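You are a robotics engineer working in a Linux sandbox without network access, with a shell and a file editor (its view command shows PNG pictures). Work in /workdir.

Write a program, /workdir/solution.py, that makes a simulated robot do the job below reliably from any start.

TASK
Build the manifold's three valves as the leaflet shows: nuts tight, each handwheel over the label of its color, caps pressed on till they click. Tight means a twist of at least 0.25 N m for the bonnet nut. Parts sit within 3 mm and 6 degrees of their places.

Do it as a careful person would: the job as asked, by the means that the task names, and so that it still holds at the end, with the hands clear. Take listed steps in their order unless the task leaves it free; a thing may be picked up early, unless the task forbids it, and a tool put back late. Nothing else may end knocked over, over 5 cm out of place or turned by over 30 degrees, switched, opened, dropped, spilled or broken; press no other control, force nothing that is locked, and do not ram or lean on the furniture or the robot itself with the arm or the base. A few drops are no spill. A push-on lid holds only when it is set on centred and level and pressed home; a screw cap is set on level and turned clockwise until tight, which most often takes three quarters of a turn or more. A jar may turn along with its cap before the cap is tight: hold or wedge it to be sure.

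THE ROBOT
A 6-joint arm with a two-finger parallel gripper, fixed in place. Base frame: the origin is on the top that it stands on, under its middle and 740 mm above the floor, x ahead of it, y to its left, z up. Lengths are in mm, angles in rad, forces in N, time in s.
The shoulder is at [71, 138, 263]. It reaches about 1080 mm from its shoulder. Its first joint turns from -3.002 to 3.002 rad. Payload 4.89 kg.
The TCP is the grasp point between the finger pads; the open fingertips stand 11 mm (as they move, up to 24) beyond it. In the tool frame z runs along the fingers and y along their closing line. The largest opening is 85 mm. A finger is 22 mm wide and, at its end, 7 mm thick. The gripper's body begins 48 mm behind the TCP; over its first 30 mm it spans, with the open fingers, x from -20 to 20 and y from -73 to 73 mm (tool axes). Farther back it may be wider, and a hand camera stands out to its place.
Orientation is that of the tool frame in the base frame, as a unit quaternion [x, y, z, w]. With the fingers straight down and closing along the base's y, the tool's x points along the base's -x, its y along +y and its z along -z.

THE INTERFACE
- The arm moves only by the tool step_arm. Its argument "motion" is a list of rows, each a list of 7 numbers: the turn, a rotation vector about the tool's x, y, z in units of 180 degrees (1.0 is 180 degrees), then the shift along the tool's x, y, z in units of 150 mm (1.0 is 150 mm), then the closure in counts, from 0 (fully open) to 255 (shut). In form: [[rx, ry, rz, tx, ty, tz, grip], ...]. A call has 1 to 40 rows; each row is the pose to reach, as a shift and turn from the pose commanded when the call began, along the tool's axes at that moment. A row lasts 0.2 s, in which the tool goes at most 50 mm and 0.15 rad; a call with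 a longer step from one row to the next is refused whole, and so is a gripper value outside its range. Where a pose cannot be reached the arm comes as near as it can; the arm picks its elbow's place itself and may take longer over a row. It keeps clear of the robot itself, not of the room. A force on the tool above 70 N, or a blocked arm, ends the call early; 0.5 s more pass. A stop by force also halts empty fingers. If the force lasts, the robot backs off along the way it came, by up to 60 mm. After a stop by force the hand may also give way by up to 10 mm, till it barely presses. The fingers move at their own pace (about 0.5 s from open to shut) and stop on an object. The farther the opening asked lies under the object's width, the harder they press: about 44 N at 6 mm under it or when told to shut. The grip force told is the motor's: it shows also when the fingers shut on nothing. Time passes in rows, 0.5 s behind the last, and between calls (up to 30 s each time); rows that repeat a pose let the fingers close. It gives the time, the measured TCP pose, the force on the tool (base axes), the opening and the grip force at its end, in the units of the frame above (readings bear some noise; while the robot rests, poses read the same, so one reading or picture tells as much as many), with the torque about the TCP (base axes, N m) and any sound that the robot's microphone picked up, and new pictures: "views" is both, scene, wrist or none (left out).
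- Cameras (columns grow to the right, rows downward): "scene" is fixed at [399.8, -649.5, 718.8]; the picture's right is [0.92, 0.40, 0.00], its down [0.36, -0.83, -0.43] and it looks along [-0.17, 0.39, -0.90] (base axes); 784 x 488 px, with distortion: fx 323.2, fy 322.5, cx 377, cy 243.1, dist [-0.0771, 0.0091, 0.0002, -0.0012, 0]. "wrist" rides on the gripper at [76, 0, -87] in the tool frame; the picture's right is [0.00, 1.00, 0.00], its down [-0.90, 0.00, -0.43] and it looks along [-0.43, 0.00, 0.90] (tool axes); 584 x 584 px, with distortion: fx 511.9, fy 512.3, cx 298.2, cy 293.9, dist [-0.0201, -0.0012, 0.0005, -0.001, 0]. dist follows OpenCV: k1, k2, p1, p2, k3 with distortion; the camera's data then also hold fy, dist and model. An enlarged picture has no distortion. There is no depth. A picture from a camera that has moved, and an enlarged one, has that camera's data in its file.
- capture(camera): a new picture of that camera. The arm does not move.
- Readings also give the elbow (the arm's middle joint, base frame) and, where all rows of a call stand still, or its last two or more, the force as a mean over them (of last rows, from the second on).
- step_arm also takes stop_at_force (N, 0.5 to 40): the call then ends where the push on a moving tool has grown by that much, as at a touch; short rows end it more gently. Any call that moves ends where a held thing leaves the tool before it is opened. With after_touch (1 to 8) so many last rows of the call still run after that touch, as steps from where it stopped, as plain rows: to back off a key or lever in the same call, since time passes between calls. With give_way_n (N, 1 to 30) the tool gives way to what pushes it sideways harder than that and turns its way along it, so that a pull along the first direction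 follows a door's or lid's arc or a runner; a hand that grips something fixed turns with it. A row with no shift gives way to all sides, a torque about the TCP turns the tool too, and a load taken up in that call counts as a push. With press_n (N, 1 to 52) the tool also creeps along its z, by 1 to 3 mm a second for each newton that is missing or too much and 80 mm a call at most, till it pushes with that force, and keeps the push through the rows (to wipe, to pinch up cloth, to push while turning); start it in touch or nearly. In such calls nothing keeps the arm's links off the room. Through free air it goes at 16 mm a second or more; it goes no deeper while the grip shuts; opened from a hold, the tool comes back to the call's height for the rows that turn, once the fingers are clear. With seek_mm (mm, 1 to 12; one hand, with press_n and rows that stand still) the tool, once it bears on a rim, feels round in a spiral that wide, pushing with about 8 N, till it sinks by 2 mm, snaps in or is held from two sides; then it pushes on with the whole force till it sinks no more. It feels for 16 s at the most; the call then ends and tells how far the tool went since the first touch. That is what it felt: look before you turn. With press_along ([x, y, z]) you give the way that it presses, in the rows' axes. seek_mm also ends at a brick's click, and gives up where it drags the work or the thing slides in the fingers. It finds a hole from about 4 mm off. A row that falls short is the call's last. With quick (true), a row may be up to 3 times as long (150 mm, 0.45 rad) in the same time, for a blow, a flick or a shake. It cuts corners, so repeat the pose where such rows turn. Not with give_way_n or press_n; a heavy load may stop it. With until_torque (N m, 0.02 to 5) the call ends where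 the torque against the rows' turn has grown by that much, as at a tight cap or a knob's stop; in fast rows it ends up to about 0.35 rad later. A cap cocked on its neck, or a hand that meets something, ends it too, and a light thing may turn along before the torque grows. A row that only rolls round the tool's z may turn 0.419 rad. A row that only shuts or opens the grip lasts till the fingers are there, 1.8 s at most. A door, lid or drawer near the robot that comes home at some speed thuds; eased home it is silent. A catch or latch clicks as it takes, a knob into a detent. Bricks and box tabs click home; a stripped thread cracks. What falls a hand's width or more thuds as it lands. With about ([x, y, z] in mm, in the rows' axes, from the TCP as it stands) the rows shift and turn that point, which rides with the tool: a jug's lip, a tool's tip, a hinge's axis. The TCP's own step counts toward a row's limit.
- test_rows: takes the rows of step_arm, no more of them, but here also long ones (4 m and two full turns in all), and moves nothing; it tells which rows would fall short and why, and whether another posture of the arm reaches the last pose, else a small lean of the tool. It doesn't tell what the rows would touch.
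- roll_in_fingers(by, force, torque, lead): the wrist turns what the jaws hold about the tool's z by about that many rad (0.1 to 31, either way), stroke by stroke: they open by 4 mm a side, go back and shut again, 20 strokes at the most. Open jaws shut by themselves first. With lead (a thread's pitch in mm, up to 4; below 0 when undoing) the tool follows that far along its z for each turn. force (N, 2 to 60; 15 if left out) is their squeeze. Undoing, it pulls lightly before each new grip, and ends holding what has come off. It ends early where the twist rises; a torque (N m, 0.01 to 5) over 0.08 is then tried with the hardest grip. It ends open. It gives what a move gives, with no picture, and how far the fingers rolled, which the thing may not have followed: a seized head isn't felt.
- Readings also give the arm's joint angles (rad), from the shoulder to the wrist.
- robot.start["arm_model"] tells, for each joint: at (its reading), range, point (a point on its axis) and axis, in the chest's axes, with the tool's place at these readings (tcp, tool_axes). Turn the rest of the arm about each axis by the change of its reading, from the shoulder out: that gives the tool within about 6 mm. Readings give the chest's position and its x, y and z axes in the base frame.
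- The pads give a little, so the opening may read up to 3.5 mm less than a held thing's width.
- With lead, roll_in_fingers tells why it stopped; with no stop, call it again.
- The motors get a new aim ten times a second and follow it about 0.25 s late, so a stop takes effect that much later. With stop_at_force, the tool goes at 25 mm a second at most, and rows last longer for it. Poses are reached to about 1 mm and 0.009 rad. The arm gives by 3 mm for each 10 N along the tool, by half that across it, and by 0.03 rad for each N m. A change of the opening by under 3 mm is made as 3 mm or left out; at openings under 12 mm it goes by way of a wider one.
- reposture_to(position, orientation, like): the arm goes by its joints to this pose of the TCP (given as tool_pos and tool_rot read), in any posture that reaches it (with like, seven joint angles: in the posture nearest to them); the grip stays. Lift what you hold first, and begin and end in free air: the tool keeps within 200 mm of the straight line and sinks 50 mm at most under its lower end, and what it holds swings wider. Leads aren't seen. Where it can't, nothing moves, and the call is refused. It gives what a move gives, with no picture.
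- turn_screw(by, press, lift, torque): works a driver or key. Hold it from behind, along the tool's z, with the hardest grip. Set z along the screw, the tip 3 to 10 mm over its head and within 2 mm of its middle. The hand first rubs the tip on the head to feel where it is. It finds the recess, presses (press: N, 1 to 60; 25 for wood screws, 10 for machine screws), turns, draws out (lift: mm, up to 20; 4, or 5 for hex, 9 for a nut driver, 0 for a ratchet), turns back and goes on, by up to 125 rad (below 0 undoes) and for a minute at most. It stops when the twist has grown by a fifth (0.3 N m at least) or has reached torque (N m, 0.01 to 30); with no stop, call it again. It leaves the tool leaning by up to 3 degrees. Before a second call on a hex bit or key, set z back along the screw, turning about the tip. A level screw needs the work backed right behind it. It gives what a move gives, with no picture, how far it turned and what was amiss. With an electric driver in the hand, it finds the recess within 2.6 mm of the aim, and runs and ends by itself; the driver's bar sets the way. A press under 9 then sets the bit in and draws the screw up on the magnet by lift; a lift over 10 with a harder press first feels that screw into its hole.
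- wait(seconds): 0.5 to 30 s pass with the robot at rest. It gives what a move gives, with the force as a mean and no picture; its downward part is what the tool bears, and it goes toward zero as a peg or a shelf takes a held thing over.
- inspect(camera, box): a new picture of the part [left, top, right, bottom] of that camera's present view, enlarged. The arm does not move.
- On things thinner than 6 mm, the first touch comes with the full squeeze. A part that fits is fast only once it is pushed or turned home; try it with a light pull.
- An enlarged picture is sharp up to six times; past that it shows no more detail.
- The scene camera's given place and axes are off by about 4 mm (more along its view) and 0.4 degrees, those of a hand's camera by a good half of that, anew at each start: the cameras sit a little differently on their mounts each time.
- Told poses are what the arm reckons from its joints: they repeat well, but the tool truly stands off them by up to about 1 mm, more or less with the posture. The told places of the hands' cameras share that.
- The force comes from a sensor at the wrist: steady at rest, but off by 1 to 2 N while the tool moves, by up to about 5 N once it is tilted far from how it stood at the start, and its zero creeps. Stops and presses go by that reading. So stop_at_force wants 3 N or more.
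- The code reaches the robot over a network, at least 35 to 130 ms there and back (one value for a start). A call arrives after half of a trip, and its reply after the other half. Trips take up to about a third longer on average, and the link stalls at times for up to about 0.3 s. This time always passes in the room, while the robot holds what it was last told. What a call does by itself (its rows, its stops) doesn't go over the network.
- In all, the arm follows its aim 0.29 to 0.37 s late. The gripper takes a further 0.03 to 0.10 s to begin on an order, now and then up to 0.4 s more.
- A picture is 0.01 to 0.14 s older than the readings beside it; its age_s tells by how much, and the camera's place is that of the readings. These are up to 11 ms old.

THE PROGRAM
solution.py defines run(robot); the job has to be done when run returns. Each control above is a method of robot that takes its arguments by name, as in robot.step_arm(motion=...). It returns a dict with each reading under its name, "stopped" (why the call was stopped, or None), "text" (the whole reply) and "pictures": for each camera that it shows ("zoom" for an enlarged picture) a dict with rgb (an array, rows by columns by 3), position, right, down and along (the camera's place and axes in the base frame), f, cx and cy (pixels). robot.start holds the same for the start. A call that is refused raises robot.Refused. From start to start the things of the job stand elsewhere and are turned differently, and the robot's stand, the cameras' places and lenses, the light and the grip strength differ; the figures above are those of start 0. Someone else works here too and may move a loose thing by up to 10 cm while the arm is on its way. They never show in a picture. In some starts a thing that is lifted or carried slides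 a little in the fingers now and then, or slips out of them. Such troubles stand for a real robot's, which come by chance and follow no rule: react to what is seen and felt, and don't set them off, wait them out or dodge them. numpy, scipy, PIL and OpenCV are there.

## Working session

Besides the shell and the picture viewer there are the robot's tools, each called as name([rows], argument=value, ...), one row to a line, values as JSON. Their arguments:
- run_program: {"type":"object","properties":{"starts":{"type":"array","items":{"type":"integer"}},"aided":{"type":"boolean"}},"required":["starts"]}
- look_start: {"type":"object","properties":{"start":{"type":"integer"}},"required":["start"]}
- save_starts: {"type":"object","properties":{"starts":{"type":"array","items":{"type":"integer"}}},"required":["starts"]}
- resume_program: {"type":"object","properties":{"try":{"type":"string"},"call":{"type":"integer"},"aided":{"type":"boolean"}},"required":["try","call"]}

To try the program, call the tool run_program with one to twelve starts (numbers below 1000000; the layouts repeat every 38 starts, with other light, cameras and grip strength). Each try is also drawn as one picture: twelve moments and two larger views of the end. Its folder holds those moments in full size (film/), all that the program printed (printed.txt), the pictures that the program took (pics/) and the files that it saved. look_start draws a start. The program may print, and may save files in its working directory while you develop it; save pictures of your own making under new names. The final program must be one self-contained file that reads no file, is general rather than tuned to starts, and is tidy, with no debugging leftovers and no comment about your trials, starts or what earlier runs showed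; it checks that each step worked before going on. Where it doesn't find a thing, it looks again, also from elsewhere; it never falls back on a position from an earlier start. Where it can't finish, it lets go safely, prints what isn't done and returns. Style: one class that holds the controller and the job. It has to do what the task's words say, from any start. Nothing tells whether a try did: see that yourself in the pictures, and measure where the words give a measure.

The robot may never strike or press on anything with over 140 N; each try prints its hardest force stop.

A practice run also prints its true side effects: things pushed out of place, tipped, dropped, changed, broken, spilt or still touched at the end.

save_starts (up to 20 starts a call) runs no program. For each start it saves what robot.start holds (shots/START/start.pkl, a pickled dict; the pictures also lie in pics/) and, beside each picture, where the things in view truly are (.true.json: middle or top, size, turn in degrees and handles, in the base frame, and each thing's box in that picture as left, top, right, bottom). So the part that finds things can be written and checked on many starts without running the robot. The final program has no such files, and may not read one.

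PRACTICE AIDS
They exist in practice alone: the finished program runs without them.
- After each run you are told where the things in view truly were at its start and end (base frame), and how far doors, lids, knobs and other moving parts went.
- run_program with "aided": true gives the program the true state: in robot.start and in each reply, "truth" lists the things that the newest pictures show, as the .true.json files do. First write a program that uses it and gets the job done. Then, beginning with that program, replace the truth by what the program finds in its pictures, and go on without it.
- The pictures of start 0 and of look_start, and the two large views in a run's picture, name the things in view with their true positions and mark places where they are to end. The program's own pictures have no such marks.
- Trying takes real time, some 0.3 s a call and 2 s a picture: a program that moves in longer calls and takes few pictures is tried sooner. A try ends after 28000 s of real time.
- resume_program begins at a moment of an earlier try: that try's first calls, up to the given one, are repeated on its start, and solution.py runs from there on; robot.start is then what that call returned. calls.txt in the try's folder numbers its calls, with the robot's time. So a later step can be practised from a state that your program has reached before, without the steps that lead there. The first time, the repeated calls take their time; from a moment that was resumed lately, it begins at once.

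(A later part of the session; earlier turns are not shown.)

```bash
cd /workdir && cat src/a_head.py src/b_arm.py
```

```text
"""Builds the manifold's three valves in the leaflet's order.

Lengths are in mm, angles in rad, forces in N. A pose is a 4 x 4 matrix in the base frame.
"""
from itertools import islice, permutations, product
from types import SimpleNamespace as Record

import cv2
import numpy as np
from scipy.ndimage import minimum_filter1d
from scipy.optimize import least_squares
from scipy.spatial.transform import Rotation

UP = np.array([0.0, 0.0, 1.0])
COLOURS = ("red", "green", "blue")

# The manifold, in its own frame: origin on the bench under the middle neck, x along the pipe.
PITCH = 95.0
NECK_TOP = 84.0
NECK_RINGS = (11.25, 13.6)
LABEL_Y, LABEL_Z = -44.0, 14.0

# The parts, in the leaflet's order. Heights on a part count from its foot.
#   profile, soft   its section as (radius, height) corners, and which of them show no sharp rim
#   lobes           how far its six lobes stand out
#   rests           the tilts, in degrees, at which it lies still
#   tips            let go at up to this tilt, it settles upright
#   width, band     what the pads close on, and between which heights
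#   hold            the fingertips stay over this height on it
#   entry, on, seat height of its foot where it first meets the valve, where it stays by itself, and at home
#   push            the most that it is pushed with while in the fingers
#   span            the opening for touching its top
SHAPES = {
    "cartridge": Record(
        profile=[(0, 0), (9, 0), (10.2, 1.7), (10.1, 4.1), (10, 6), (9.8, 18.4), (12.9, 18.4), (12.9, 22), (8, 22.1),
                 (8, 39.1), (7, 40.1), (4.4, 39.9), (4.5, 56), (3, 56), (3, 63.1), (2, 64.1), (0, 64)],
        soft=(1, 9, 12, 13), lobes=0.0, rests=(0, 86, 104), tips=0.06, width=16.0, band=(22, 40), hold=23.0,
        entry=84.0, on=76.0, seat=66.0, push=40, span=0.0),
    "nut": Record(
        profile=[(15.3, 0.3), (18.8, 0), (19.2, 0.5), (19.2, 15.5), (18.5, 16), (8.65, 16), (8.45, 12.3), (15.3, 12)],
        soft=(2, 3, 7), lobes=0.0, rests=(0, 90, 180), tips=0.5, width=39.0, band=(0, 16), hold=2.5,
        entry=130.0, on=85.0, seat=76.0, push=10, span=22.0),
    "cover": Record(
        profile=[(21.3, 0), (23.8, -0.2), (23.9, 18.8), (22.6, 20.3), (8.65, 21.85), (8.6, 18), (21.3, 18)],
        soft=(2, 6), lobes=0.0, rests=(0, 90, 180), tips=0.5, width=48.0, band=(0, 19), hold=2.5,
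        entry=130.0, on=79.0, seat=74.0, push=10, span=22.0),
    "wheel": Record(
        profile=[(5.5, 0), (22.3, 0.4), (25.2, 3.1), (25.2, 12.35), (20.3, 15.8), (4.7, 15.5), (4.7, 1.7)],
        soft=(), lobes=2.0, rests=(0, 90, 180), tips=0.5, width=52.5, band=(0, 16), hold=2.5,
        entry=130.0, on=116.0, seat=106.0, push=14, span=22.0),
    "cap": Record(
        profile=[(4.05, 0), (9.05, 0.2), (9, 13.1), (6.5, 15.6), (0, 16), (0, 8), (3.2, 8), (3.2, 0.8)],
        soft=(3,), lobes=0.0, rests=(0, 90, 180), tips=0.25, width=18.0, band=(0, 13), hold=3.5,
        entry=130.0, on=126.0, seat=122.0, push=14, span=0.0),
}
for _shape in SHAPES.values():
    _shape.profile = np.array(_shape.profile, float)
    _shape.radius, _shape.height = _shape.profile.max(0) + (_shape.lobes, 0)
NUT_TORQUE = 0.45
GIVE = 0.42  # how far the arm's aim lies past the tool for each newton that it presses with
TONES = {"brass": ("nut", "cartridge"), "grey": ("cover", "cap"), **{colour: ("wheel",) for colour in COLOURS}}

# A leaflet is a folded card: half its width and depth, and its ridge as (back from its middle, height).
CARD, RIDGE = (211.0, 96.0), (52.0, 267.0)
HOLDER, HOLDER_HOLES = (23.0, 86.0, 9.0), (-56.0, 0.0, 56.0)
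PLAN = np.arange(-900.0, 901.0, 3.0)  # the cells of a plan of the bench
LOOKS = ((260, -150), (320, 190), (0, 130), (-320, 170), (-300, -130), (-20, -140))  # round the manifold
LEANS = np.radians(np.arange(-48, 67, 6))  # the hand's lean over the bench; below 0 the camera is underneath

# Ways back from a grasp: (along the fingers, upward, turn about the vertical, turn about the closing line).
WAYS_BACK = [(75, 0, 0, 0), (40, 40, 0, 0), (0, 65, 0, 0), (40, 0, 0, 0), (20, 22, 0, 0), (0, 35, 0, 0)]
MORE_LOOKS = ((-130, 20), (130, 20), (-460, 10), (-470, 270), (400, 50), (-160, -290), (120, -290), (-430, -290))

# How far the fingertips stand beyond the TCP, by opening.
TIP_REACH = ([0, 16, 32, 42, 52, 65, 85], [24.0, 23.9, 23.1, 22.0, 20.4, 17.4, 10.6])
METRIC = np.array([500.0, 1.0, 1.0, 260.0, 260.0, 100.0])  # mm moved per unit of each number of a posture
MAST = np.array([-81.0, -178.0])


class ValveBuilder:
    """The controller and the job."""

    def __init__(self, robot):
        self.robot = robot
        self.reading = robot.start
        self.opening = 85.0
        self.measure_arm(robot.start["arm_model"], robot.start["chest position"])
        self.mount = np.linalg.inv(self.pose) @ self.told_place(robot.start["pictures"]["wrist"])
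        self.camera = self.mount
        self.wood = {}
        self.frame = None
        self.valves = []
        self.parts = []
        self.floors, self.furniture, self.limits = [], [], []
        self.mast = self.column(MAST, 26, 1000)
        self.held = None
        self.misses = []  # (where, with which tool axes) a part could not be taken
        self.heard = ""
        self.random = np.random.default_rng(0)

    # ------------------------------------------------------------------ geometry

    @staticmethod
    def make_pose(position, axes=np.eye(3)):
        pose = np.zeros(np.broadcast_shapes(np.shape(position)[:-1], np.shape(axes)[:-2]) + (4, 4))
        pose[..., :3, :3], pose[..., :3, 3], pose[..., 3, 3] = axes, position, 1.0
        return pose

    @staticmethod
    def turn(axis, angle):
        return Rotation.from_euler(axis, angle).as_matrix()

    @staticmethod
    def apply(pose, points):
        return np.asarray(points, float) @ pose[:3, :3].T + pose[:3, 3]

    @staticmethod
    def shifted(pose, shift):
        pose = pose.copy()
        pose[..., :3, 3] += shift
        return pose

    def tool_axes(self, yaw, lean=0.0):
        """Fingers down with the camera toward yaw; a positive lean points them to the camera's side."""
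        return self.turn("z", yaw) @ np.diag([1.0, -1.0, -1.0]) @ self.turn("y", lean)

    def on_manifold(self, x, y, z=0.0):
        return self.apply(self.frame, np.stack(np.broadcast_arrays(x, y, z), -1))

    def in_manifold_frame(self, points):
        return self.apply(np.linalg.inv(self.frame), points)

    # ------------------------------------------------------------------ arm model

    def measure_arm(self, model, chest):
        base, _, _, elbow, wrist1, wrist2, wrist3 = np.array(model["point"]) + chest
        across, roll_axis = np.array(model["axis"][1]), np.array(model["axis"][6])
        wrist3 = wrist3 + roll_axis * ((wrist2 - wrist3) @ roll_axis)
        self.base = base
        self.upper_arm = np.linalg.norm(np.cross(elbow - base, across))
        self.forearm = np.linalg.norm(np.cross(wrist1 - elbow, across))
        self.side_offset = (wrist2 - base) @ across
        self.wrist_link = np.linalg.norm(wrist3 - wrist2)
        self.hand_length = np.linalg.norm(np.array(model["tcp"]) + chest - wrist3)
        self.longest = self.upper_arm + self.forearm - 8.0

    @staticmethod
    def arm_plane(azimuth):
        cos, sin, zero = np.cos(azimuth), np.sin(azimuth), np.zeros_like(azimuth)
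        return np.stack([cos, sin, zero], -1), np.stack([-sin, cos, zero], -1)

    def posture(self, pose, flipped=None):
        """Pose to [azimuth, wrist radius, wrist height, pitch, side lean, roll], the wrist flipped or not.

        Straight lines in these numbers stay within reach and within the joints' ranges.
        """
        flipped = self.flipped if flipped is None else flipped
        x, z = pose[..., :3, 0], pose[..., :3, 2]
        wrist = pose[..., :3, 3] - self.hand_length * z - self.base
        radius = np.maximum(np.hypot(wrist[..., 0], wrist[..., 1]), self.side_offset)
        azimuth = np.arctan2(wrist[..., 1], wrist[..., 0]) - np.arcsin(self.side_offset / radius)
        out, across = self.arm_plane(azimuth)
        pitch = np.arctan2((z * out).sum(-1), -z[..., 2]) - np.pi * flipped
        link = np.cos(pitch)[..., None] * out + np.sin(pitch)[..., None] * UP
        wrist = wrist - self.wrist_link * link
        roll = np.arctan2(-(np.cross(link, x) * z).sum(-1), -(link * x).sum(-1))
        lean = np.arcsin(np.clip((z * across).sum(-1), -1, 1))
        return np.stack([azimuth, (wrist * out).sum(-1), wrist[..., 2], pitch,
                         np.where(flipped, np.pi - lean, lean), roll], -1)

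    def links(self, posture):
        """The tool's pose and the arm's joint points for postures."""
        _, radius, height, pitch, lean, roll = np.moveaxis(posture[..., None], -2, 0)
        out, across = self.arm_plane(posture[..., 0])
        link = np.cos(pitch) * out + np.sin(pitch) * UP
        z = np.cos(lean) * (np.sin(pitch) * out - np.cos(pitch) * UP) + np.sin(lean) * across
        x = -np.cos(roll) * link - np.sin(roll) * np.cross(z, link)
        wrist1 = self.base + radius * out + height * UP
        wrist2 = wrist1 + self.side_offset * across
        tcp = wrist2 + self.wrist_link * link + self.hand_length * z
        span = np.maximum(np.hypot(radius, height), 1.0)
        rise = np.arctan2(height, radius) + np.arccos(np.clip(
            (self.upper_arm ** 2 + span ** 2 - self.forearm ** 2) / (2 * self.upper_arm * span), -1, 1))
        elbow = self.base + self.upper_arm * (np.cos(rise) * out + np.sin(rise) * UP)
        pose = self.make_pose(tcp, np.stack([x, np.cross(z, x), z], -1))
        droop = np.arctan2((elbow - wrist1)[..., 2], ((wrist1 - elbow) * out).sum(-1))
        return Record(pose=pose, elbow=elbow, wrist1=wrist1, wrist2=wrist2, link=link, across=across,
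                      bend=np.pi / 2 + droop + pitch[..., 0])

    def in_reach(self, posture, arm):
        azimuth, radius, height, _, lean, roll = np.moveaxis(posture, -1, 0)
        span = np.hypot(radius, height)
        return ((span < self.longest) & (span > 135) & (radius > 40) & (np.abs(azimuth) < 2.9)
                & (arm.bend > -1.08) & (arm.bend < 4.68) & (np.abs(roll) < 2.97)
                & (np.abs(np.pi / 2 - lean) < 2.85) & ((np.abs(np.pi / 2 - lean) > 0.3) | (height > 100)))

    @staticmethod
    def tip_reach(opening):
        return float(np.interp(opening, *TIP_REACH))

    def hand_spheres(self, opening, ignore=()):
        """The hand as spheres [x, y, z, radius] in the tool frame; the first twelve are the fingertips."""
        tip, half = self.tip_reach(opening), opening / 2
        sides = (-1, 1)
        spheres = [(x, s * (half + 3.5), tip - z, 4.5) for s in sides for x in (-7, 0, 7) for z in (4.5, 12)]
        spheres += [(x, s * (half + 8), tip - z, 8) for s in sides for x in (-4, 4) for z in (24, 36)]
        spheres += [(x, s * (half + 17), tip - 52, 15) for s in sides for x in (-6, 6)]
        spheres += [(0, s * (opening / 8 + 44), -66, 21) for s in sides]
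        spheres += [(0, 0, -z, 42) for z in (92, 120, 150, 180, 210, 242, 270)]
        spheres += [(85, 0, -102, 28), (52, 0, -125, 16), (-36, 0, -108, 21)]
        if self.held is not None and not any(self.held is other for other in ignore):
            shape = SHAPES[self.held.kind]
            rim = self.circle(shape.radius - 8, 4.0, 8)
            spheres += [(*point, 8) for point in self.apply(self.held.in_hand, rim)]
        return np.array(spheres, float)

    @staticmethod
    def circle(radius, height, count):
        angle = np.linspace(0, 2 * np.pi, count, endpoint=False)
        return np.stack([radius * np.cos(angle), radius * np.sin(angle), np.full(count, height)], -1)

    def block(self, centre, half, rounding=0.0, axes=np.eye(3)):
        """An obstacle: a box whose upright edges are grown by a rounding."""
        return Record(pose=self.make_pose(centre, axes), half=np.array(half, float), rounding=rounding)

    def column(self, foot, radius, height):
        return self.block([foot[0], foot[1], height / 2], [0, 0, height / 2], radius)

    def by_manifold(self, centre, half):
        return self.block(self.on_manifold(*centre), half, 0.0, self.frame[:3, :3])

    @staticmethod
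    def distance(points, block):
        local = np.abs((points - block.pose[:3, 3]) @ block.pose[:3, :3]) - block.half
        flat = np.linalg.norm(np.maximum(local[..., :2], 0), axis=-1)
        flat += np.minimum(local[..., :2].max(-1), 0) - block.rounding
        both = np.stack([flat, local[..., 2]], -1)
        return np.linalg.norm(np.maximum(both, 0), axis=-1) + np.minimum(both.max(-1), 0)

    def obstacles(self, ignore=()):
        return self.floors + self.limits + self.solids(ignore)

    def solids(self, ignore=()):
        """What stands up from the bench and may hide a part."""
        blocks = [self.block([10, -42, 88], [138, 170, 14]), self.column([0, 0], 100, 80),
                  self.column(self.base, 72, 335), self.mast, self.column(MAST, 40, 115)] + self.furniture
        if self.frame is not None:
            blocks += [self.by_manifold((5, 0, 32), (168, 22, 32)), self.by_manifold((0, 22, 28), (PITCH + 8, 22, 28))]
        for valve in self.valves:
            if not any(valve is other for other in ignore):
                blocks += [self.column(valve.neck, radius, top) for radius, top in valve.outline]
        for part in self.parts:
            if part is not self.held and not any(part is other for other in ignore):
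                blocks += self.outline(part)
        return blocks

    def outline(self, part):
        shape = SHAPES[part.kind]
        return [self.block(self.middle(part), [0, 0, shape.height / 2], shape.radius, part.pose[:3, :3])]

    def gap_to_mast(self, arm):
        """Seen from above: how far the arm's links stay from the mast on the robot's plate."""
        upper, fore = (arm.elbow - self.base) / self.upper_arm, (arm.wrist1 - arm.elbow) / self.forearm
        housing = arm.elbow + 40 * arm.across + 17.4 * upper - 14.5 * fore
        limbs = [(self.base + 138 * arm.across, arm.elbow + 138 * arm.across, 55),
                 (housing, housing + 120 * arm.across, 102), (arm.elbow + 61 * fore, arm.elbow + 81 * fore, 76),
                 (arm.elbow, arm.wrist1, 54), (arm.wrist1 - 53 * fore, arm.wrist1 - 30 * fore, 86),
                 (arm.wrist1, arm.wrist2, 80), (arm.wrist2, arm.wrist2 + 100 * arm.link, 72)]
        gaps = []
        for a, b, radius in limbs:
            limb, mast = (b - a)[..., :2], MAST - a[..., :2]
            part = np.clip((limb * mast).sum(-1) / ((limb * limb).sum(-1) + 1e-9), 0, 1)
            gaps.append(np.linalg.norm(mast - part[..., None] * limb, axis=-1) - radius)
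        return np.min(gaps, 0)

    def clearance(self, postures, opening, ignore=()):
        """For each posture the least gap, up to 40 mm, between the arm and anything known."""
        flat = postures.reshape(-1, 6)
        arm, hand = self.links(flat), self.hand_spheres(opening, ignore)
        hand_points = hand[:, :3] @ np.swapaxes(arm.pose[:, :3, :3], 1, 2) + arm.pose[:, None, :3, 3]
        arm_points = [arm.wrist1 + (arm.elbow - arm.wrist1) * part for part in (0.0, 0.15, 0.3, 0.5)]
        arm_points += [arm.wrist1 + offset * arm.across for offset in (-25, 45, 90)]
        arm_points += [arm.wrist2 + offset * arm.link for offset in (-30, 0, 30, 60)]
        points = np.concatenate([hand_points, np.stack(arm_points, 1)], 1)
        radii = np.r_[hand[:, 3], np.full(len(arm_points), 45.0)]
        lowest = points[..., 2] - radii
        gap = np.minimum(lowest[:, radii > 10].min(1), 40.0)
        gap = np.where(self.in_reach(flat, arm), np.minimum(gap, 2 * self.gap_to_mast(arm)), -1000.0)
        for part in (0.0, 0.12, 0.25, 0.4, 0.6):
            centre = self.base + (arm.elbow - self.base) * part + 140 * arm.across
            gaps = np.linalg.norm(points - centre[:, None], axis=-1) - radii - (68 if part == 0 else 52)
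            gap = np.minimum(gap, gaps.min(1))
        for block in self.obstacles(ignore):
            extent = np.abs(block.pose[:3, :3]) @ (block.half + [block.rounding, block.rounding, 0]) + 40
            live = np.flatnonzero(gap > -25)
            near = (np.abs(points[live] - block.pose[:3, 3]) < extent + radii[:, None]).all(-1)
            which, sphere = np.nonzero(near[:, :len(hand)] if block is self.mast else near)
            np.minimum.at(gap, live[which], self.distance(points[live[which], sphere], block) - radii[sphere])
        return gap.reshape(postures.shape[:-1])

    # ------------------------------------------------------------------ motion

    @property
    def pose(self):
        return self.make_pose(self.reading["tool_pos"], Rotation.from_quat(self.reading["tool_rot"]).as_matrix())

    @property
    def flipped(self):
        return self.reading["joint angles"][5] < 0

    def rows(self, poses):
        local = np.linalg.inv(self.pose) @ np.array(poses)
        turns = Rotation.from_matrix(local[:, :3, :3]).as_rotvec() / np.pi
        for before, turn in zip(turns, turns[1:]):
            if np.linalg.norm(turn - before) > 1.0:
                turn -= 2 * turn / np.linalg.norm(turn)
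        closure = np.full((len(local), 1), np.clip(255 * (1 - self.opening / 85), 0, 255))
        return np.hstack([turns, local[:, :3, 3] / 150, closure]).tolist()

    def send(self, poses, **options):
        """Moves through the poses; says whether the move ran to its end."""
        self.reading = self.robot.step_arm(motion=self.rows(poses), **options)
        self.heard += "".join(line for line in self.reading["text"].splitlines() if line.startswith("heard"))
        return not self.reading["stopped"] and "out of reach" not in self.reading["text"]

    def between(self, start, goal, shares):
        shares = np.reshape(shares, (-1, 1))
        turn = Rotation.from_matrix(start[:3, :3].T @ goal[:3, :3]).as_rotvec()
        return list(self.make_pose(start[:3, 3] + shares * (goal - start)[:3, 3],
                                   start[:3, :3] @ Rotation.from_rotvec(shares * turn).as_matrix()))

    def line(self, goal, step=44.0, rest=0, **options):
        length = np.linalg.norm((goal - self.pose)[:3, 3])
        turn = Rotation.from_matrix(self.pose[:3, :3].T @ goal[:3, :3]).magnitude()
        count = int(np.ceil(max(min(length / step, 36), turn / 0.13, 1)))
        return self.send(self.between(self.pose, goal, np.arange(1, count + 1) / count) + [goal] * rest, **options)

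    def nudge(self, shift, **options):
        return self.line(self.shifted(self.pose, shift), **options)

    def withdraw(self, goal):
        """Leaves whatever the hand is at in a straight line, gently at first."""
        for _ in range(3):
            length = np.linalg.norm((goal - self.pose)[:3, 3])
            steps = np.r_[1.5, 3, 6, 11, 18, np.arange(26, length, 12)]
            if length < 3 or self.send(self.between(self.pose, goal, np.r_[steps[steps < length] / length, 1])):
                return

    def jaws(self, opening, rest=0):
        self.opening = float(np.clip(opening, 0, 85))
        self.line(self.pose, rest=rest)

    def sample(self, corners, spacing):
        """Postures along straight legs, so close that no step is longer than that part of a row."""
        path = []
        for a, b in zip(corners, corners[1:]):
            poses = self.links(np.linspace(a, b, 21)).pose
            moves = np.linalg.inv(poses[:-1]) @ poses[1:]
            shift = max(np.linalg.norm(moves[:, :3, 3], axis=1).max(), np.abs((b - a) * METRIC).max() / 20) / 44
            turn = Rotation.from_matrix(moves[:, :3, :3]).magnitude().max() / 0.13
            count = int(np.ceil(20 * max(shift, turn) / spacing - 0.01))
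            path += list(np.linspace(a, b, count + 1)[1:])
        return np.array(path or [corners[-1]])

    def room_check(self, ends, margin):
        """A test of postures on a way between two ends: clear by the margin, and over the loose parts."""
        end_gaps, end_tcps = self.clearance(ends, self.opening), self.links(ends).pose[:, :3, 3]
        hand = self.hand_spheres(self.opening)
        tallest = max([self.top_of(part) for part in self.parts if part is not self.held] + [25.0])
        cruise = tallest + 10 + (hand[:, 2] + hand[:, 3]).max()

        def check(postures):
            away = np.linalg.norm((postures[..., None, :] - ends) * METRIC, axis=-1)
            need = np.minimum(margin, (np.clip(end_gaps, -20, None) - 2 + 0.05 * away).min(-1))
            tcp = self.links(postures).pose[..., None, :3, 3]
            aside = np.linalg.norm((tcp - end_tcps)[..., :2], axis=-1)
            floor = np.minimum(cruise, (end_tcps[:, 2] - 8 + 0.3 * aside).min(-1))
            return (self.clearance(postures, self.opening) > need) & (tcp[..., 0, 2] > floor)

        return check

    def raised(self, posture, height, pull_in):
        posture = posture.copy()
        posture[2] += max(0.0, height - self.links(posture).pose[2, 3])
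        posture[1] = min(max(posture[1] - pull_in, min(posture[1], 330.0), 220.0 * (height > 0)),
                         np.sqrt(max((self.longest - 1) ** 2 - posture[2] ** 2, 0.0)))
        return posture

    def routes(self, a, b):
        """Yields free ways between two postures: up, across and down if that will do, else by a search."""
        ends = np.array([a, b])
        check = self.room_check(ends, 25)
        for height, pull_in in product((0, 130, 190, 250, 330, 400), (0, 120)):
            corners = [a, self.raised(a, height, pull_in), self.raised(b, height, pull_in), b]
            if check(self.sample(corners, 0.3)).all():
                yield corners
        for margin in (16, 6):
            check = self.room_check(ends, margin)
            corners = self.search(ends, check)
            if corners:
                yield self.straightened(corners, check)

    def search(self, ends, check):
        """Grows a tree of free postures from each end until the two meet."""
        trees = [Record(nodes=end[None], parents=[None]) for end in ends]
        spread = np.array([0.5, 250, 250, 0.8, 0.8, 0.7])
        for turn in range(160):
            tree, other = trees[turn % 2], trees[1 - turn % 2]
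            aims = self.random.integers(len(other.nodes), size=10)
            near = tree.nodes[self.random.integers(len(tree.nodes), size=25)]
            targets = np.vstack([other.nodes[aims], near + self.random.normal(size=near.shape) * 90 / METRIC,
                                 self.random.uniform(ends.min(0) - spread, ends.max(0) + spread, (15, 6))])
            distances = np.linalg.norm((targets[:, None] - tree.nodes) * METRIC, axis=-1)
            origins, lengths = distances.argmin(1), distances.min(1) + 1e-6
            part = np.minimum(np.arange(1, 13) * 11 / lengths[:, None], 1.0)[..., None]
            tried = tree.nodes[origins, None] * (1 - part) + targets[:, None] * part
            steps = check(tried).cumprod(1).sum(1)
            for index, aim in enumerate(aims):
                if steps[index] and part[index, steps[index] - 1] == 1.0:
                    way = self.branch(tree, origins[index])[::-1] + self.branch(other, aim)
                    return way[::-1] if turn % 2 else way
            grown = np.flatnonzero(steps)
            tree.nodes = np.vstack([tree.nodes, tried[grown, steps[grown] - 1]])
            tree.parents += list(origins[grown])
        return None

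    @staticmethod
    def branch(tree, index):
        way = []
        while index is not None:
            way.append(tree.nodes[index])
            index = tree.parents[index]
        return way

    def straightened(self, corners, check):
        way, index = [corners[0]], 0
        while index < len(corners) - 1:
            index = next((ahead for ahead in range(len(corners) - 1, index + 1, -1)
                          if check(self.sample([corners[index], corners[ahead]], 0.2)).all()), index + 1)
            way.append(corners[index])
        return way

    @staticmethod
    def depth(kind, upright):
        """How far a part reaches below its foot when its axis has this upward component."""
        radius, height = SHAPES[kind].profile.T
        upright = np.asarray(upright)[..., None]
        return (radius * np.sqrt(np.clip(1 - upright ** 2, 0, 1)) - height * upright).max(-1)

    def top_of(self, part):
        return part.pose[2, 3] + self.depth(part.kind, -part.pose[2, 2])

    @staticmethod
    def middle(part):
        return part.pose[:3, 3] + part.pose[:3, 2] * SHAPES[part.kind].height / 2

    def would_reach(self, corners, then):
        for spacing in (1.0, 1.5, 2.0, 3.0, 4.5, 7.0):
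            poses = list(self.links(self.sample(corners, spacing)).pose) + list(then)
            if len(poses) <= 40:
                try:
                    return "would fall short" not in self.robot.test_rows(motion=self.rows(poses))
                except self.robot.Refused:
                    return False
        return False

    def follow(self, corners, **options):
        """Moves along the way, slowly and guarded where room is short; says whether it got to the end."""
        path = self.sample(corners, 0.2)
        gaps = minimum_filter1d(self.clearance(path, self.opening), 11)
        ticks = np.cumsum(np.ceil(4 / np.clip(gaps / 32, 0.2, 1)).astype(int))
        keep = np.diff(ticks // 20, prepend=0) > 0
        keep[-1] = True
        poses, gaps = list(self.links(path[keep]).pose), gaps[keep]
        for first in range(0, len(poses), 18):
            chunk, guard = poses[first:first + 18], {"stop_at_force": 14} if gaps[first:first + 18].min() < 10 else {}
            if first + 18 >= len(poses):
                return self.send(chunk + chunk[-1:], **guard, **options)
            if not self.send(chunk, **guard):
                return False

    def travel(self, goal, then=(), **options):
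        """Goes to a posture from which the poses in `then` can be reached; says whether it did."""
        for corners in islice(self.routes(self.posture(self.pose), goal), 3):
            if self.would_reach(corners, then):
                return self.follow(corners, **options)
        return False
```

```bash
cd /workdir && cat src/f_job.py src/dev.py src/r_un.py
```

```text
    # ------------------------------------------------------------------ picking

    def backed(self, poses, ways):
        """The poses after the ways back from them; the turns are about the middle of the pads."""
        along, up, yaw, lean = ways.reshape(-1, 4).T
        poses = np.broadcast_to(poses, ways.shape[:-1] + (4, 4)).reshape(-1, 4, 4)
        axes = self.turn("z", yaw) @ poses[:, :3, :3] @ self.turn("y", lean)
        pads = poses[:, :3, 3] + (12 - along[:, None]) * poses[:, :3, 2] + up[:, None] * UP
        return self.make_pose(pads - 12 * axes[..., 2], axes).reshape(ways.shape[:-1] + (4, 4))

    def best_stations(self, poses, awkward, opening, ignore, ways, least=1.0, twisting=False):
        """Yields (posture, pose, station): the easiest of the poses, each with a free station a short way back from it.

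        The hand keeps the least gap on that way. With twisting, ways on which it also turns are tried as well.
        """
        flipped = np.repeat([False, True], len(poses))
        poses = np.concatenate([poses, poses])
        postures = self.posture(poses, flipped)
        gaps = self.clearance(postures, opening, ignore)
        moved = np.abs(postures[:, 5] - self.posture(self.pose)[5])
        span = np.hypot(postures[:, 1], postures[:, 2])
        cost = (np.tile(awkward, 2) + 30 * flipped + 25 * (flipped != self.flipped) + 3 * moved + 3 * np.abs(postures[:, 5])
                + np.clip(25 + span - self.longest, 0, None) + 0.6 * np.clip(200 - span, 0, None))
        best = [index for index in np.argsort(cost + self.tightness(gaps))[:300] if gaps[index] > least]
        if not best:
            return
        ways = np.repeat(np.array(ways, float)[:, None], 300 if twisting else len(best), 1)
        best = np.resize(best, ways.shape[1])
        poses, postures, flipped, cost, gaps = (values[best] for values in (poses, postures, flipped, cost, gaps))
        if twisting:
            twists = self.random.uniform([-30, 28, -0.2, -0.2], [35, 40, 0.2, 0.2], (40, len(best), 4))
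            twists[..., 1] += twists[..., 0] * poses[:, 2, 2]
            ways = np.concatenate([ways, twists])
        stages = self.posture(np.array([self.backed(poses, share * ways) for share in (0.3, 0.6, 1)]), flipped)
        stands, stations = stages[-1], self.backed(poses, ways)
        smooth = np.abs(stands[..., 5] - postures[:, 5]) < 1
        room = np.minimum(self.clearance(stages, opening, ignore).min(0), gaps) * smooth
        cost = cost + self.tightness(room) + 8 * np.minimum(np.arange(len(ways)), 6)[:, None]
        for _ in range(8):
            way, index = np.unravel_index(np.argmin(np.where(room > least, cost, np.inf)), cost.shape)
            if room[way, index] <= least:
                return
            yield stands[way, index], poses[index], stations[way, index]
            room[np.linalg.norm((stands - stands[way, index]) * METRIC, axis=-1) < 60] = 0

    @staticmethod
    def tightness(gaps):
        return 0.8 * np.clip(16 - gaps, 0, None) ** 2

    @staticmethod
    def rest_costs(kind, swing):
        """For a part swung that far in the fingers, how good each of LEANS is for setting it down.

        Upright is best. An overturned part gets there by way of its side.
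        """
        tilt = np.abs(np.angle(np.exp(1j * (np.asarray(swing)[..., None] - LEANS))))
        cost = np.select([tilt <= SHAPES[kind].tips, np.abs(tilt - 1.53) < 0.06, tilt > np.pi - 0.2],
                         [80 * tilt, 150.0, 400.0], np.inf)
        return cost + 30 * np.abs(LEANS) + 200 * np.clip(np.abs(LEANS - 0.15) - 0.85, 0, None), tilt

    def grasps(self, part, tight):
        """Poses whose pads lie well on the part's sides, clear of what it rests on, and how awkward each is.

        For a tight corner there are more of them, also with only the pads' ends or edges on the part.
        """
        shape = SHAPES[part.kind]
        spin, swing = np.radians(list(product(range(0, 360, 5), range(-180, 180, 3 if tight else 6)))).T
        axes = part.pose[:3, :3] @ self.tool_axes(spin, swing)
        usable = (axes[:, 2, 2] < -np.cos(1.17)) & (np.abs(axes[:, 2, 1]) < 0.45)
        axes, swing = axes[usable], swing[usable]
        across, deep = np.array(list(product(np.arange(-10, 10.1, 1), np.arange(0, 16.1, 0.5)))).T
        sin, cos = np.sin(swing)[:, None], np.cos(swing)[:, None]
        middle, half = np.mean(shape.band), np.ptp(shape.band) / 2
        covered = sum((np.abs(across + along * sin) < 10.5) & (deep + along * cos > 0)
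                      for along in np.linspace(-half, half, 15)) * half / 7.5

        def lowest_tip(up):
            return -across * up[:, :1] + deep * up[:, 2:] - 11 * np.abs(up[:, :1]) - shape.width / 2 * np.abs(up[:, 1:2])

        grip = self.apply(part.pose, [0, 0, middle])
        over_floor = grip[2] - part.pose[2, 3] + self.depth(part.kind, part.pose[2, 2]) + lowest_tip(axes[:, 2])
        over_hold = middle + lowest_tip(np.c_[sin, 0 * sin, -cos]) - shape.hold
        sticks_out = np.clip(-over_hold, 0, None) * (5.0 if shape.band[0] else 0.7 * (cos > -0.3))
        merit = np.where(over_floor >= 2.4, covered - sticks_out - 0.15 * np.abs(across) - 0.02 * deep, -99)
        biases = [0] + tight * [-np.abs(across - 5), -np.abs(across + 5), across - 1.5 * deep, -across - 1.5 * deep]
        best = np.concatenate([(merit + bias * (merit > 3) - 99 * (merit < 3)).argmax(1) for bias in biases])
        row = np.arange(len(best)) % len(axes)
        axes, swing, merit = axes[row], swing[row], merit[row, best]
        on_pad = np.c_[across[best], 0 * best, self.tip_reach(shape.width) - deep[best]]
        poses = self.make_pose(grip - (axes @ on_pad[..., None])[..., 0], axes)
        lean = np.arccos(np.clip(-axes[:, 2, 2], -1, 1))
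        eyes = poses[:, :3, 3] + axes @ (self.camera[:3, 3] - [0, 0, 75])
        hidden = np.clip(0.6 * shape.radius - self.sight_gap(eyes, self.middle(part), [part]), 0, 12)
        awkward = (20 * (lean > 0.05) + 55 * lean + 150 * np.abs(axes[:, 2, 1]) + 8 * np.clip(7 - merit, 0, None)
                   + self.rest_costs(part.kind, swing)[0].min(1) + 6 * hidden + np.abs(across[best]))
        for tried in self.misses_at(part):
            awkward += 70 * ((axes * tried).sum((1, 2)) > 2.5)
        good = (merit > 1) & np.isfinite(awkward)
        return poses[good], awkward[good]

    def hover_over(self, part):
        """Goes to where the part can be seen and gripped; returns the grasp and the station back from it, or None."""
        for tight in (False, True):
            self.opening = SHAPES[part.kind].width + (9 if tight else 15)
            for posture, grasp, station in self.best_stations(*self.grasps(part, tight), self.opening, [part],
                                                              WAYS_BACK, 1.0 if tight else 3.0, tight):
                self.note("station", tight, posture, np.degrees(np.arccos(min(1, -grasp[2, 2]))), (station - grasp)[:3, 3])
                if self.travel(posture, then=[grasp], views="wrist"):
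                    return grasp, station
        return None

    def holding(self):
        return self.held is not None and self.reading["width"] > 3.5

    def swing(self):
        """How far the held part's axis is turned away from the fingers, about their closing line."""
        return np.arctan2(self.held.in_hand[0, 2], -self.held.in_hand[2, 2])

    def misses_at(self, part):
        return [axes for point, axes in self.misses if np.linalg.norm(point - self.middle(part)) < 12]

    def pick(self, part):
        """Takes the part up if it lies as planned for; else its record is brought up to date for another go."""
        planned, middle, misses = part.pose, self.middle(part), len(self.misses_at(part))
        plan = self.hover_over(part) if misses < 4 else None
        if plan is None:
            self.note("NOWAY", part.kind, planned[:3, 3])
            self.misses += [(middle, np.zeros((3, 3)))] * 2
            if misses:
                self.rake(part)
            self.look_for(part)
            return
        if not self.pinpoint(part):
            self.note("MOVED", part.kind, planned[:3, 3])
            self.misses.append((middle, plan[0][:3, :3]))
            self.look_for(part)
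            return
        grasp, station = part.pose @ np.linalg.inv(planned) @ np.array(plan)
        way = self.between(grasp, station, (0, 0.3, 0.6, 0.85))
        if (np.linalg.norm((grasp - plan[0])[:3, 3]) > 8 or planned[:3, 2] @ part.pose[:3, 2] < 0.98
                or self.clearance(self.posture(np.array(way)), self.opening, [part]).min() < -1):
            self.note("REPLAN", part.kind, planned[:3, 3], part.pose[:3, 3], part.pose[2, 2])
            self.misses.append((middle, np.zeros((3, 3))))
            return
        self.line(way[-1], rest=1)
        if self.line(grasp, step=5, stop_at_force=6):
            opening = self.opening
            self.jaws(0, rest=1)
            if abs(self.reading["width"] - SHAPES[part.kind].width) < 6:
                self.held = part
                part.in_hand = np.linalg.inv(self.pose) @ part.pose
                part.in_hand[1, 3] -= self.apply(part.in_hand, [0, 0, np.mean(SHAPES[part.kind].band)])[1]
            else:
                self.note("MISGRIP", self.reading["width"])
                self.jaws(opening)
        else:
            self.note("BLOCKED")
        if self.held is None:
            self.misses.append((middle, grasp[:3, :3]))
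        self.withdraw(station)

    def rake(self, part):
        """Drags a part that can't be gripped where it lies into the open, with the shut fingers on its top."""
        shape, grasps = SHAPES[part.kind], self.grasps(part, False)[0]
        shifts = np.vstack([self.circle(length, 0, 12) for length in (45, 90)])
        tracks = shifts[:, None] * np.linspace(0.15, 1, 8)[:, None]
        free = np.min([self.distance(self.middle(part) + tracks, block).min(1) for block in self.obstacles([part])], 0)
        rooms = [self.clearance(self.posture(self.shifted(grasps, shift), False), shape.width + 15, [part]).max()
                 for shift in shifts]
        gains = np.minimum(rooms, 2 * (free - shape.radius) + 15) - 0.05 * np.linalg.norm(shifts, axis=1)
        yaw, lean, roll = self.random.uniform(0, [2 * np.pi, 1.1, 2 * np.pi], (4000, 3)).T
        axes = self.tool_axes(yaw, lean) @ self.turn("z", roll)
        tips = np.c_[np.clip(axes[:, 2, :2] / 0.2, -1, 1) * [-11, -7], np.full(len(axes), self.tip_reach(0))]
        touches = self.make_pose([*self.middle(part)[:2], self.top_of(part)] - (axes @ tips[..., None])[..., 0], axes)
        self.opening = 0.0
        for posture, touch, _ in self.best_stations(touches, 60 * lean, 0.0, [part], [(0, 50, 0, 0), (0, 25, 0, 0)], 4.0):
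            way = self.posture(self.make_pose(touch[:3, 3] + tracks, touch[:3, :3]), posture[4] > np.pi / 2)
            usable = np.where(self.clearance(way, 0.0, [part]).min(1) > 3, gains, 0.0)
            shift = shifts[usable.argmax()]
            self.note("rake", posture, shift, usable.max())
            if usable.max() > 0 and self.travel(posture, then=[touch, self.shifted(touch, shift)]):
                self.line(self.shifted(touch, -8 * UP), step=3, stop_at_force=4)
                self.nudge(-8 * GIVE * UP)
                self.nudge(shift, step=4, stop_at_force=15)
                self.withdraw(self.shifted(self.pose, 28 * UP))
                part.pose = self.shifted(part.pose, shift)
                return

    def let_go(self):
        part = self.held
        self.jaws(SHAPES[part.kind].width + 15)
        part.pose, self.held = self.pose @ part.in_hand, None

    def set_down(self):
        """Sets the held part on a free spot of the bench, as nearly upright as its hold allows."""
        part, shape = self.held, SHAPES[self.held.kind]
        costs = self.rest_costs(part.kind, self.swing())[0]
        leans = np.flatnonzero(costs < costs.min() + 60)
        spots = self.free_spots()
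        spot, lean, yaw = np.array(list(product(range(len(spots)), leans, range(0, 360, 15)))).T
        axes = self.tool_axes(np.radians(yaw), LEANS[lean])
        placed = self.make_pose([0, 0, 0], axes) @ part.in_hand
        tips = self.tip_reach(shape.width) * axes[:, 2, 2] - 11 * np.abs(axes[:, 2, 0])
        lowest = np.minimum(placed[:, 2, 3] - self.depth(part.kind, placed[:, 2, 2]), tips - 1)
        poses = self.make_pose(spots[spot] - np.c_[placed[:, :2, 3], lowest], axes)
        for posture, pose, station in self.best_stations(poses, costs[lean] + 3 * spot, shape.width + 15, [part], [(0, 60, 0, 0)]):
            arrived = self.travel(posture, then=[pose])
            if not self.holding():
                return
            if arrived:
                swing = self.swing()
                self.measure_hold()
                if abs(self.swing() - swing) < max(0.07, shape.tips / 3):
                    self.line(self.shifted(pose, 16 * UP), step=15)
                    self.line(self.shifted(pose, -8 * UP), step=3, stop_at_force=4)
                    self.let_go()
                    self.withdraw(station)
                    self.look_for(part)
                return

    def free_spots(self):
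        """Points of the bench in front of the manifold with nothing near, the handiest first."""
        spots = self.on_manifold(*np.array(list(product(np.arange(-240, 241, 30), np.arange(-220, -119, 25)))).T)
        room = np.min([self.distance(spots + 8 * UP, block) for block in self.obstacles()], 0)
        reach = np.linalg.norm((spots - self.base)[:, :2], axis=1)
        cost = np.clip(90 - room, 0, None) + 0.3 * np.clip(np.abs(reach - 590) - 70, 0, None)
        return spots[np.argsort(cost)[:8]]

    # ------------------------------------------------------------------ fitting

    def held_foot(self):
        return (self.pose @ self.held.in_hand)[:3, 3]

    def fit_to_mount(self):
        """Whether the part sits in the fingers so that it can go onto a valve as it is."""
        shape, swing = SHAPES[self.held.kind], self.swing()
        tips = np.array([[x, 0, self.tip_reach(shape.width)] for x in (-11, 11)])
        heights = self.apply(np.linalg.inv(self.held.in_hand), tips)[:, 2]
        return abs(swing) < 0.45 and shape.hold - 4 < heights.min() and heights.mean() < shape.band[1] - 2

    def carrying(self, valve, height, spin):
        """The tool's pose that has the held part upright on the valve's axis, its foot at that height."""
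        return self.make_pose([*valve.neck[:2], height], self.turn("z", spin)) @ np.linalg.inv(self.held.in_hand)

    def spin(self):
        x_axis = (self.pose @ self.held.in_hand)[:3, 0]
        return np.arctan2(x_axis[1], x_axis[0])

    def carry_to(self, valve):
        """Brings the held part over the valve; says whether it is there."""
        shape = SHAPES[self.held.kind]
        poses = self.carrying(valve, shape.seat, np.radians(np.arange(0, 360, 10)))
        retreats = [(0, shape.entry + 24 - shape.seat, 0, 0)]
        for posture, pose, _ in self.best_stations(poses, np.zeros(len(poses)), shape.width + 15, [valve, self.held],
                                                   retreats):
            arrived = self.travel(posture, then=[pose])
            if arrived or not self.holding():
                return self.holding()
        return False

    def press(self, force, seek=False):
        """Pushes straight down with that force, giving way sideways or feeling for the hole; then eases off."""
        options = {"seek_mm": 3} if seek else {"give_way_n": 1}
        self.send([self.pose] * 9, press_n=force, press_along=(-self.pose[2, :3]).tolist(), **options)
        load = self.reading["force"][2] - 2
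        if load > 1:
            self.nudge(GIVE * load * UP, step=1.5)

    def set_on(self, valve, seek):
        """Lowers the held part onto the valve; says whether it is far enough on to be let go."""
        shape, spin = SHAPES[self.held.kind], self.spin()
        self.line(self.carrying(valve, shape.entry + 14, spin), step=10, rest=1)
        self.line(self.carrying(valve, shape.entry + 6, spin), rest=1)
        for push in range(3 if seek else 2):
            if not self.holding():
                return False
            if push == 0:
                self.line(self.carrying(valve, shape.seat + 1, spin), step=3, stop_at_force=5)
            else:
                self.press(shape.push, seek=push == 2)
                self.line(self.shifted(self.pose, (shape.seat - self.held_foot()[2]) * UP), step=3, stop_at_force=5)
            self.note("lowered", self.held_foot() - valve.neck * [1, 1, 0])
            if self.held_foot()[2] < shape.on and self.holding():
                return True
        self.withdraw(self.shifted(self.pose, (shape.entry + 24 - self.held_foot()[2]) * UP))
        return False

    def over_valve(self, valve, height):
        """The upright pose on the valve's axis that is nearest to the present one."""
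        across = self.pose[:3, 1]
        return self.make_pose([*valve.neck[:2], height], self.tool_axes(np.arctan2(across[0], -across[1])))

    def feel_top(self, valve, kind, force=0):
        """Touches the part's top with the fingertips, and presses if asked; returns how far it stands over its seat."""
        shape = SHAPES[kind]
        home = shape.seat + shape.height + self.tip_reach(shape.span)
        clear = max(home + 24, 176)
        self.withdraw(self.shifted(self.pose, (clear - self.pose[2, 3]) * UP))
        self.opening = shape.span
        self.line(self.over_valve(valve, clear), rest=3)
        self.line(self.over_valve(valve, clear - 4), rest=1)
        self.line(self.over_valve(valve, home - 5), step=4, stop_at_force=5)
        if force and self.pose[2, 3] > home + (-3 if kind == "cap" else 1):
            self.press(force)
        height = self.pose[2, 3] - home
        self.note("height", kind, height)
        self.withdraw(self.over_valve(valve, clear))
        return height

    def screw_down(self, valve, foot):
        """Turns the nut until the twist asked for is reached; says whether it was."""
        self.opening = SHAPES["nut"].width + 15
        self.line(self.over_valve(valve, max(self.pose[2, 3], 110)), step=15, rest=3)
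        self.line(self.over_valve(valve, foot + 3 + self.tip_reach(SHAPES["nut"].width)), step=5, stop_at_force=6)
        for _ in range(4):
            self.reading = self.robot.roll_in_fingers(by=28, force=20, torque=NUT_TORQUE, lead=1.6)
            self.opening = self.reading["width"]
            if "torque asked" in self.reading["text"]:
                return True
        return False

    def fasten(self, valve, kind):
        """Makes the part on the valve fast and checks it by touch; returns whether it is home, None if it is gone."""
        tight = kind != "nut"
        for force in (25, 38, 50, 50, 50, 50):
            height = self.feel_top(valve, kind, force * (kind != "nut"))
            if height < -2.4:
                return None
            if tight and height < 1.8 and (kind != "cap" or "snap" in self.heard or "click" in self.heard):
                return True
            if kind == "nut":
                tight = self.screw_down(valve, SHAPES["nut"].seat + height)
        return False

    def fit(self, valve, tries):
        """Puts the held part on the valve; says whether it was let go there."""
        part = self.held
        if not self.carry_to(valve):
            return False
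        if not (self.measure_hold() or tries > 2) or not self.fit_to_mount():
            return False
        self.heard = ""
        if not self.set_on(valve, seek=tries > 0):
            return False
        self.let_go()
        self.forget(part)
        return True

    def choose(self, kind, valve):
        """The handiest part for this step. Looks the bench over again, also from elsewhere, if none is known."""
        def fitting():
            return [part for part in self.parts
                    if part.kind == kind and part.colour in (None, valve.colour) and len(self.misses_at(part)) < 8]

        self.survey(LOOKS + MORE_LOOKS, fitting)
        return min(fitting(), default=None,
                   key=lambda part: np.linalg.norm(part.pose[:3, 3] - valve.neck) + 400 * len(self.misses_at(part)))

    def build(self, kind, valve):
        """One step of the leaflet on one valve; says whether it is done."""
        tries = 0
        for _ in range(30):
            if self.held is not None and not self.holding():
                self.note("DROPPED", self.pose[:3, 3])
                self.look_after_drop()
            elif self.held is None:
                part = self.choose(kind, valve)
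                if part is None:
                    return bool(self.fasten(valve, kind))
                self.note("pick", kind, part.pose[:3, 3], part.pose[2, 2])
                self.pick(part)
            elif not self.fit_to_mount() or tries % 3 == 2:
                self.note("SETDOWN", tries, self.swing())
                tries += tries % 3 == 2
                self.set_down()
            elif self.fit(valve, tries):
                home = self.fasten(valve, kind)
                if home is not None:
                    return home
                self.note("GONE")
            else:
                self.note("RETRY")
                tries += 1
        return False

    def prepare(self):
        self.find_manifold()
        shots = self.look_round()
        self.map_room(shots)
        self.measure_necks()
        self.map_room(shots)
        self.survey(LOOKS)
        self.note("parts", len(self.parts), *[part.kind for part in self.parts])

    def assemble(self):
        for step, (kind, shape) in enumerate(SHAPES.items()):
            for valve in self.valves:
                if len(valve.done) == step:
                    if self.build(kind, valve):
                        valve.done.append(kind)
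                    valve.outline.append((shape.radius, shape.seat + shape.height))
                    self.empty_hand()

    def empty_hand(self):
        for _ in range(3):
            if self.holding():
                self.set_down()
        if self.holding():
            raise RuntimeError("no place was found to set the held part down")
        self.held = None

    def run(self):
        try:
            self.prepare()
            self.assemble()
            self.look_at(self.frame[:3, 3], 450.0)
        except (RuntimeError, self.robot.Refused) as trouble:
            print("Stopped:", trouble)
        for valve in self.valves:
            if len(valve.done) < len(SHAPES):
                print(f"Not done on the {valve.colour} valve:", ", ".join(list(SHAPES)[len(valve.done):]))

import time as _time, pickle as _pickle
class Guard:
    def __init__(s,robot,calls=1500,secs=3000,log=True):
        s._r=robot; s._n=calls; s._t=_time.time()+secs; s._i=0; s._log=open('log.txt','w'); s.truth=None
        s._log.write('# '+repr({k:robot.start[k] for k in ('tool_pos','tool_rot','width','joint angles','chest position','arm_model')})+'\n')
    def __getattr__(s,k):
        v=getattr(s._r,k)
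        if k in('start','Refused'): return v
        def f(**kw):
            s._n-=1; s._i+=1
            if s._n<0 or _time.time()>s._t: raise SystemExit('budget')
            r=v(**kw)
            skip=('time_s','tool_pos','tool_rot','force','moment','width','finger_force','joint angles','elbow','chest position','chest axes',"joints allow a turn about the tool's z of",'mean force')
            a={x:(len(y) if x=='motion' else y) for x,y in kw.items()}
            s._log.write('%d %s %s %s %s\n'%(s._i,k,a,' '.join(str(r[x]) for x in ('time_s','tool_pos','force','moment','width','finger_force') if x in r),'|'.join(l for l in r['text'].split('\n') if l.split(':')[0] not in skip)[:300])); s._log.flush()
            if r.get('truth') is not None and r.get('pictures'):
                s.truth=r['truth']
                with open('truth.pkl','ab') as o: _pickle.dump((s._i,r['truth']),o)
            return r
        return f
    def note(s,*a):
        s._log.write('# '+' '.join(str(np.round(x,2).tolist()) if isinstance(x,(np.ndarray,float)) else str(x) for x in a)+'\n'); s._log.flush()

class Dev(ValveBuilder):
    def note(s,*a): s.robot.note(*a)
    def keep(s,tag,shot,part,pose,prior):
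        with open('keep.pkl','ab') as o: _pickle.dump(dict(i=s.robot._i,tag=tag,kind=part.kind,colour=part.colour,pose=pose,prior=prior,cam=shot.pose,tool=shot.tool,lens=shot.lens,opening=shot.opening,wood=s.wood['wrist']),o)
def run(robot):
    Dev(Guard(robot,1300,9000)).run()
```

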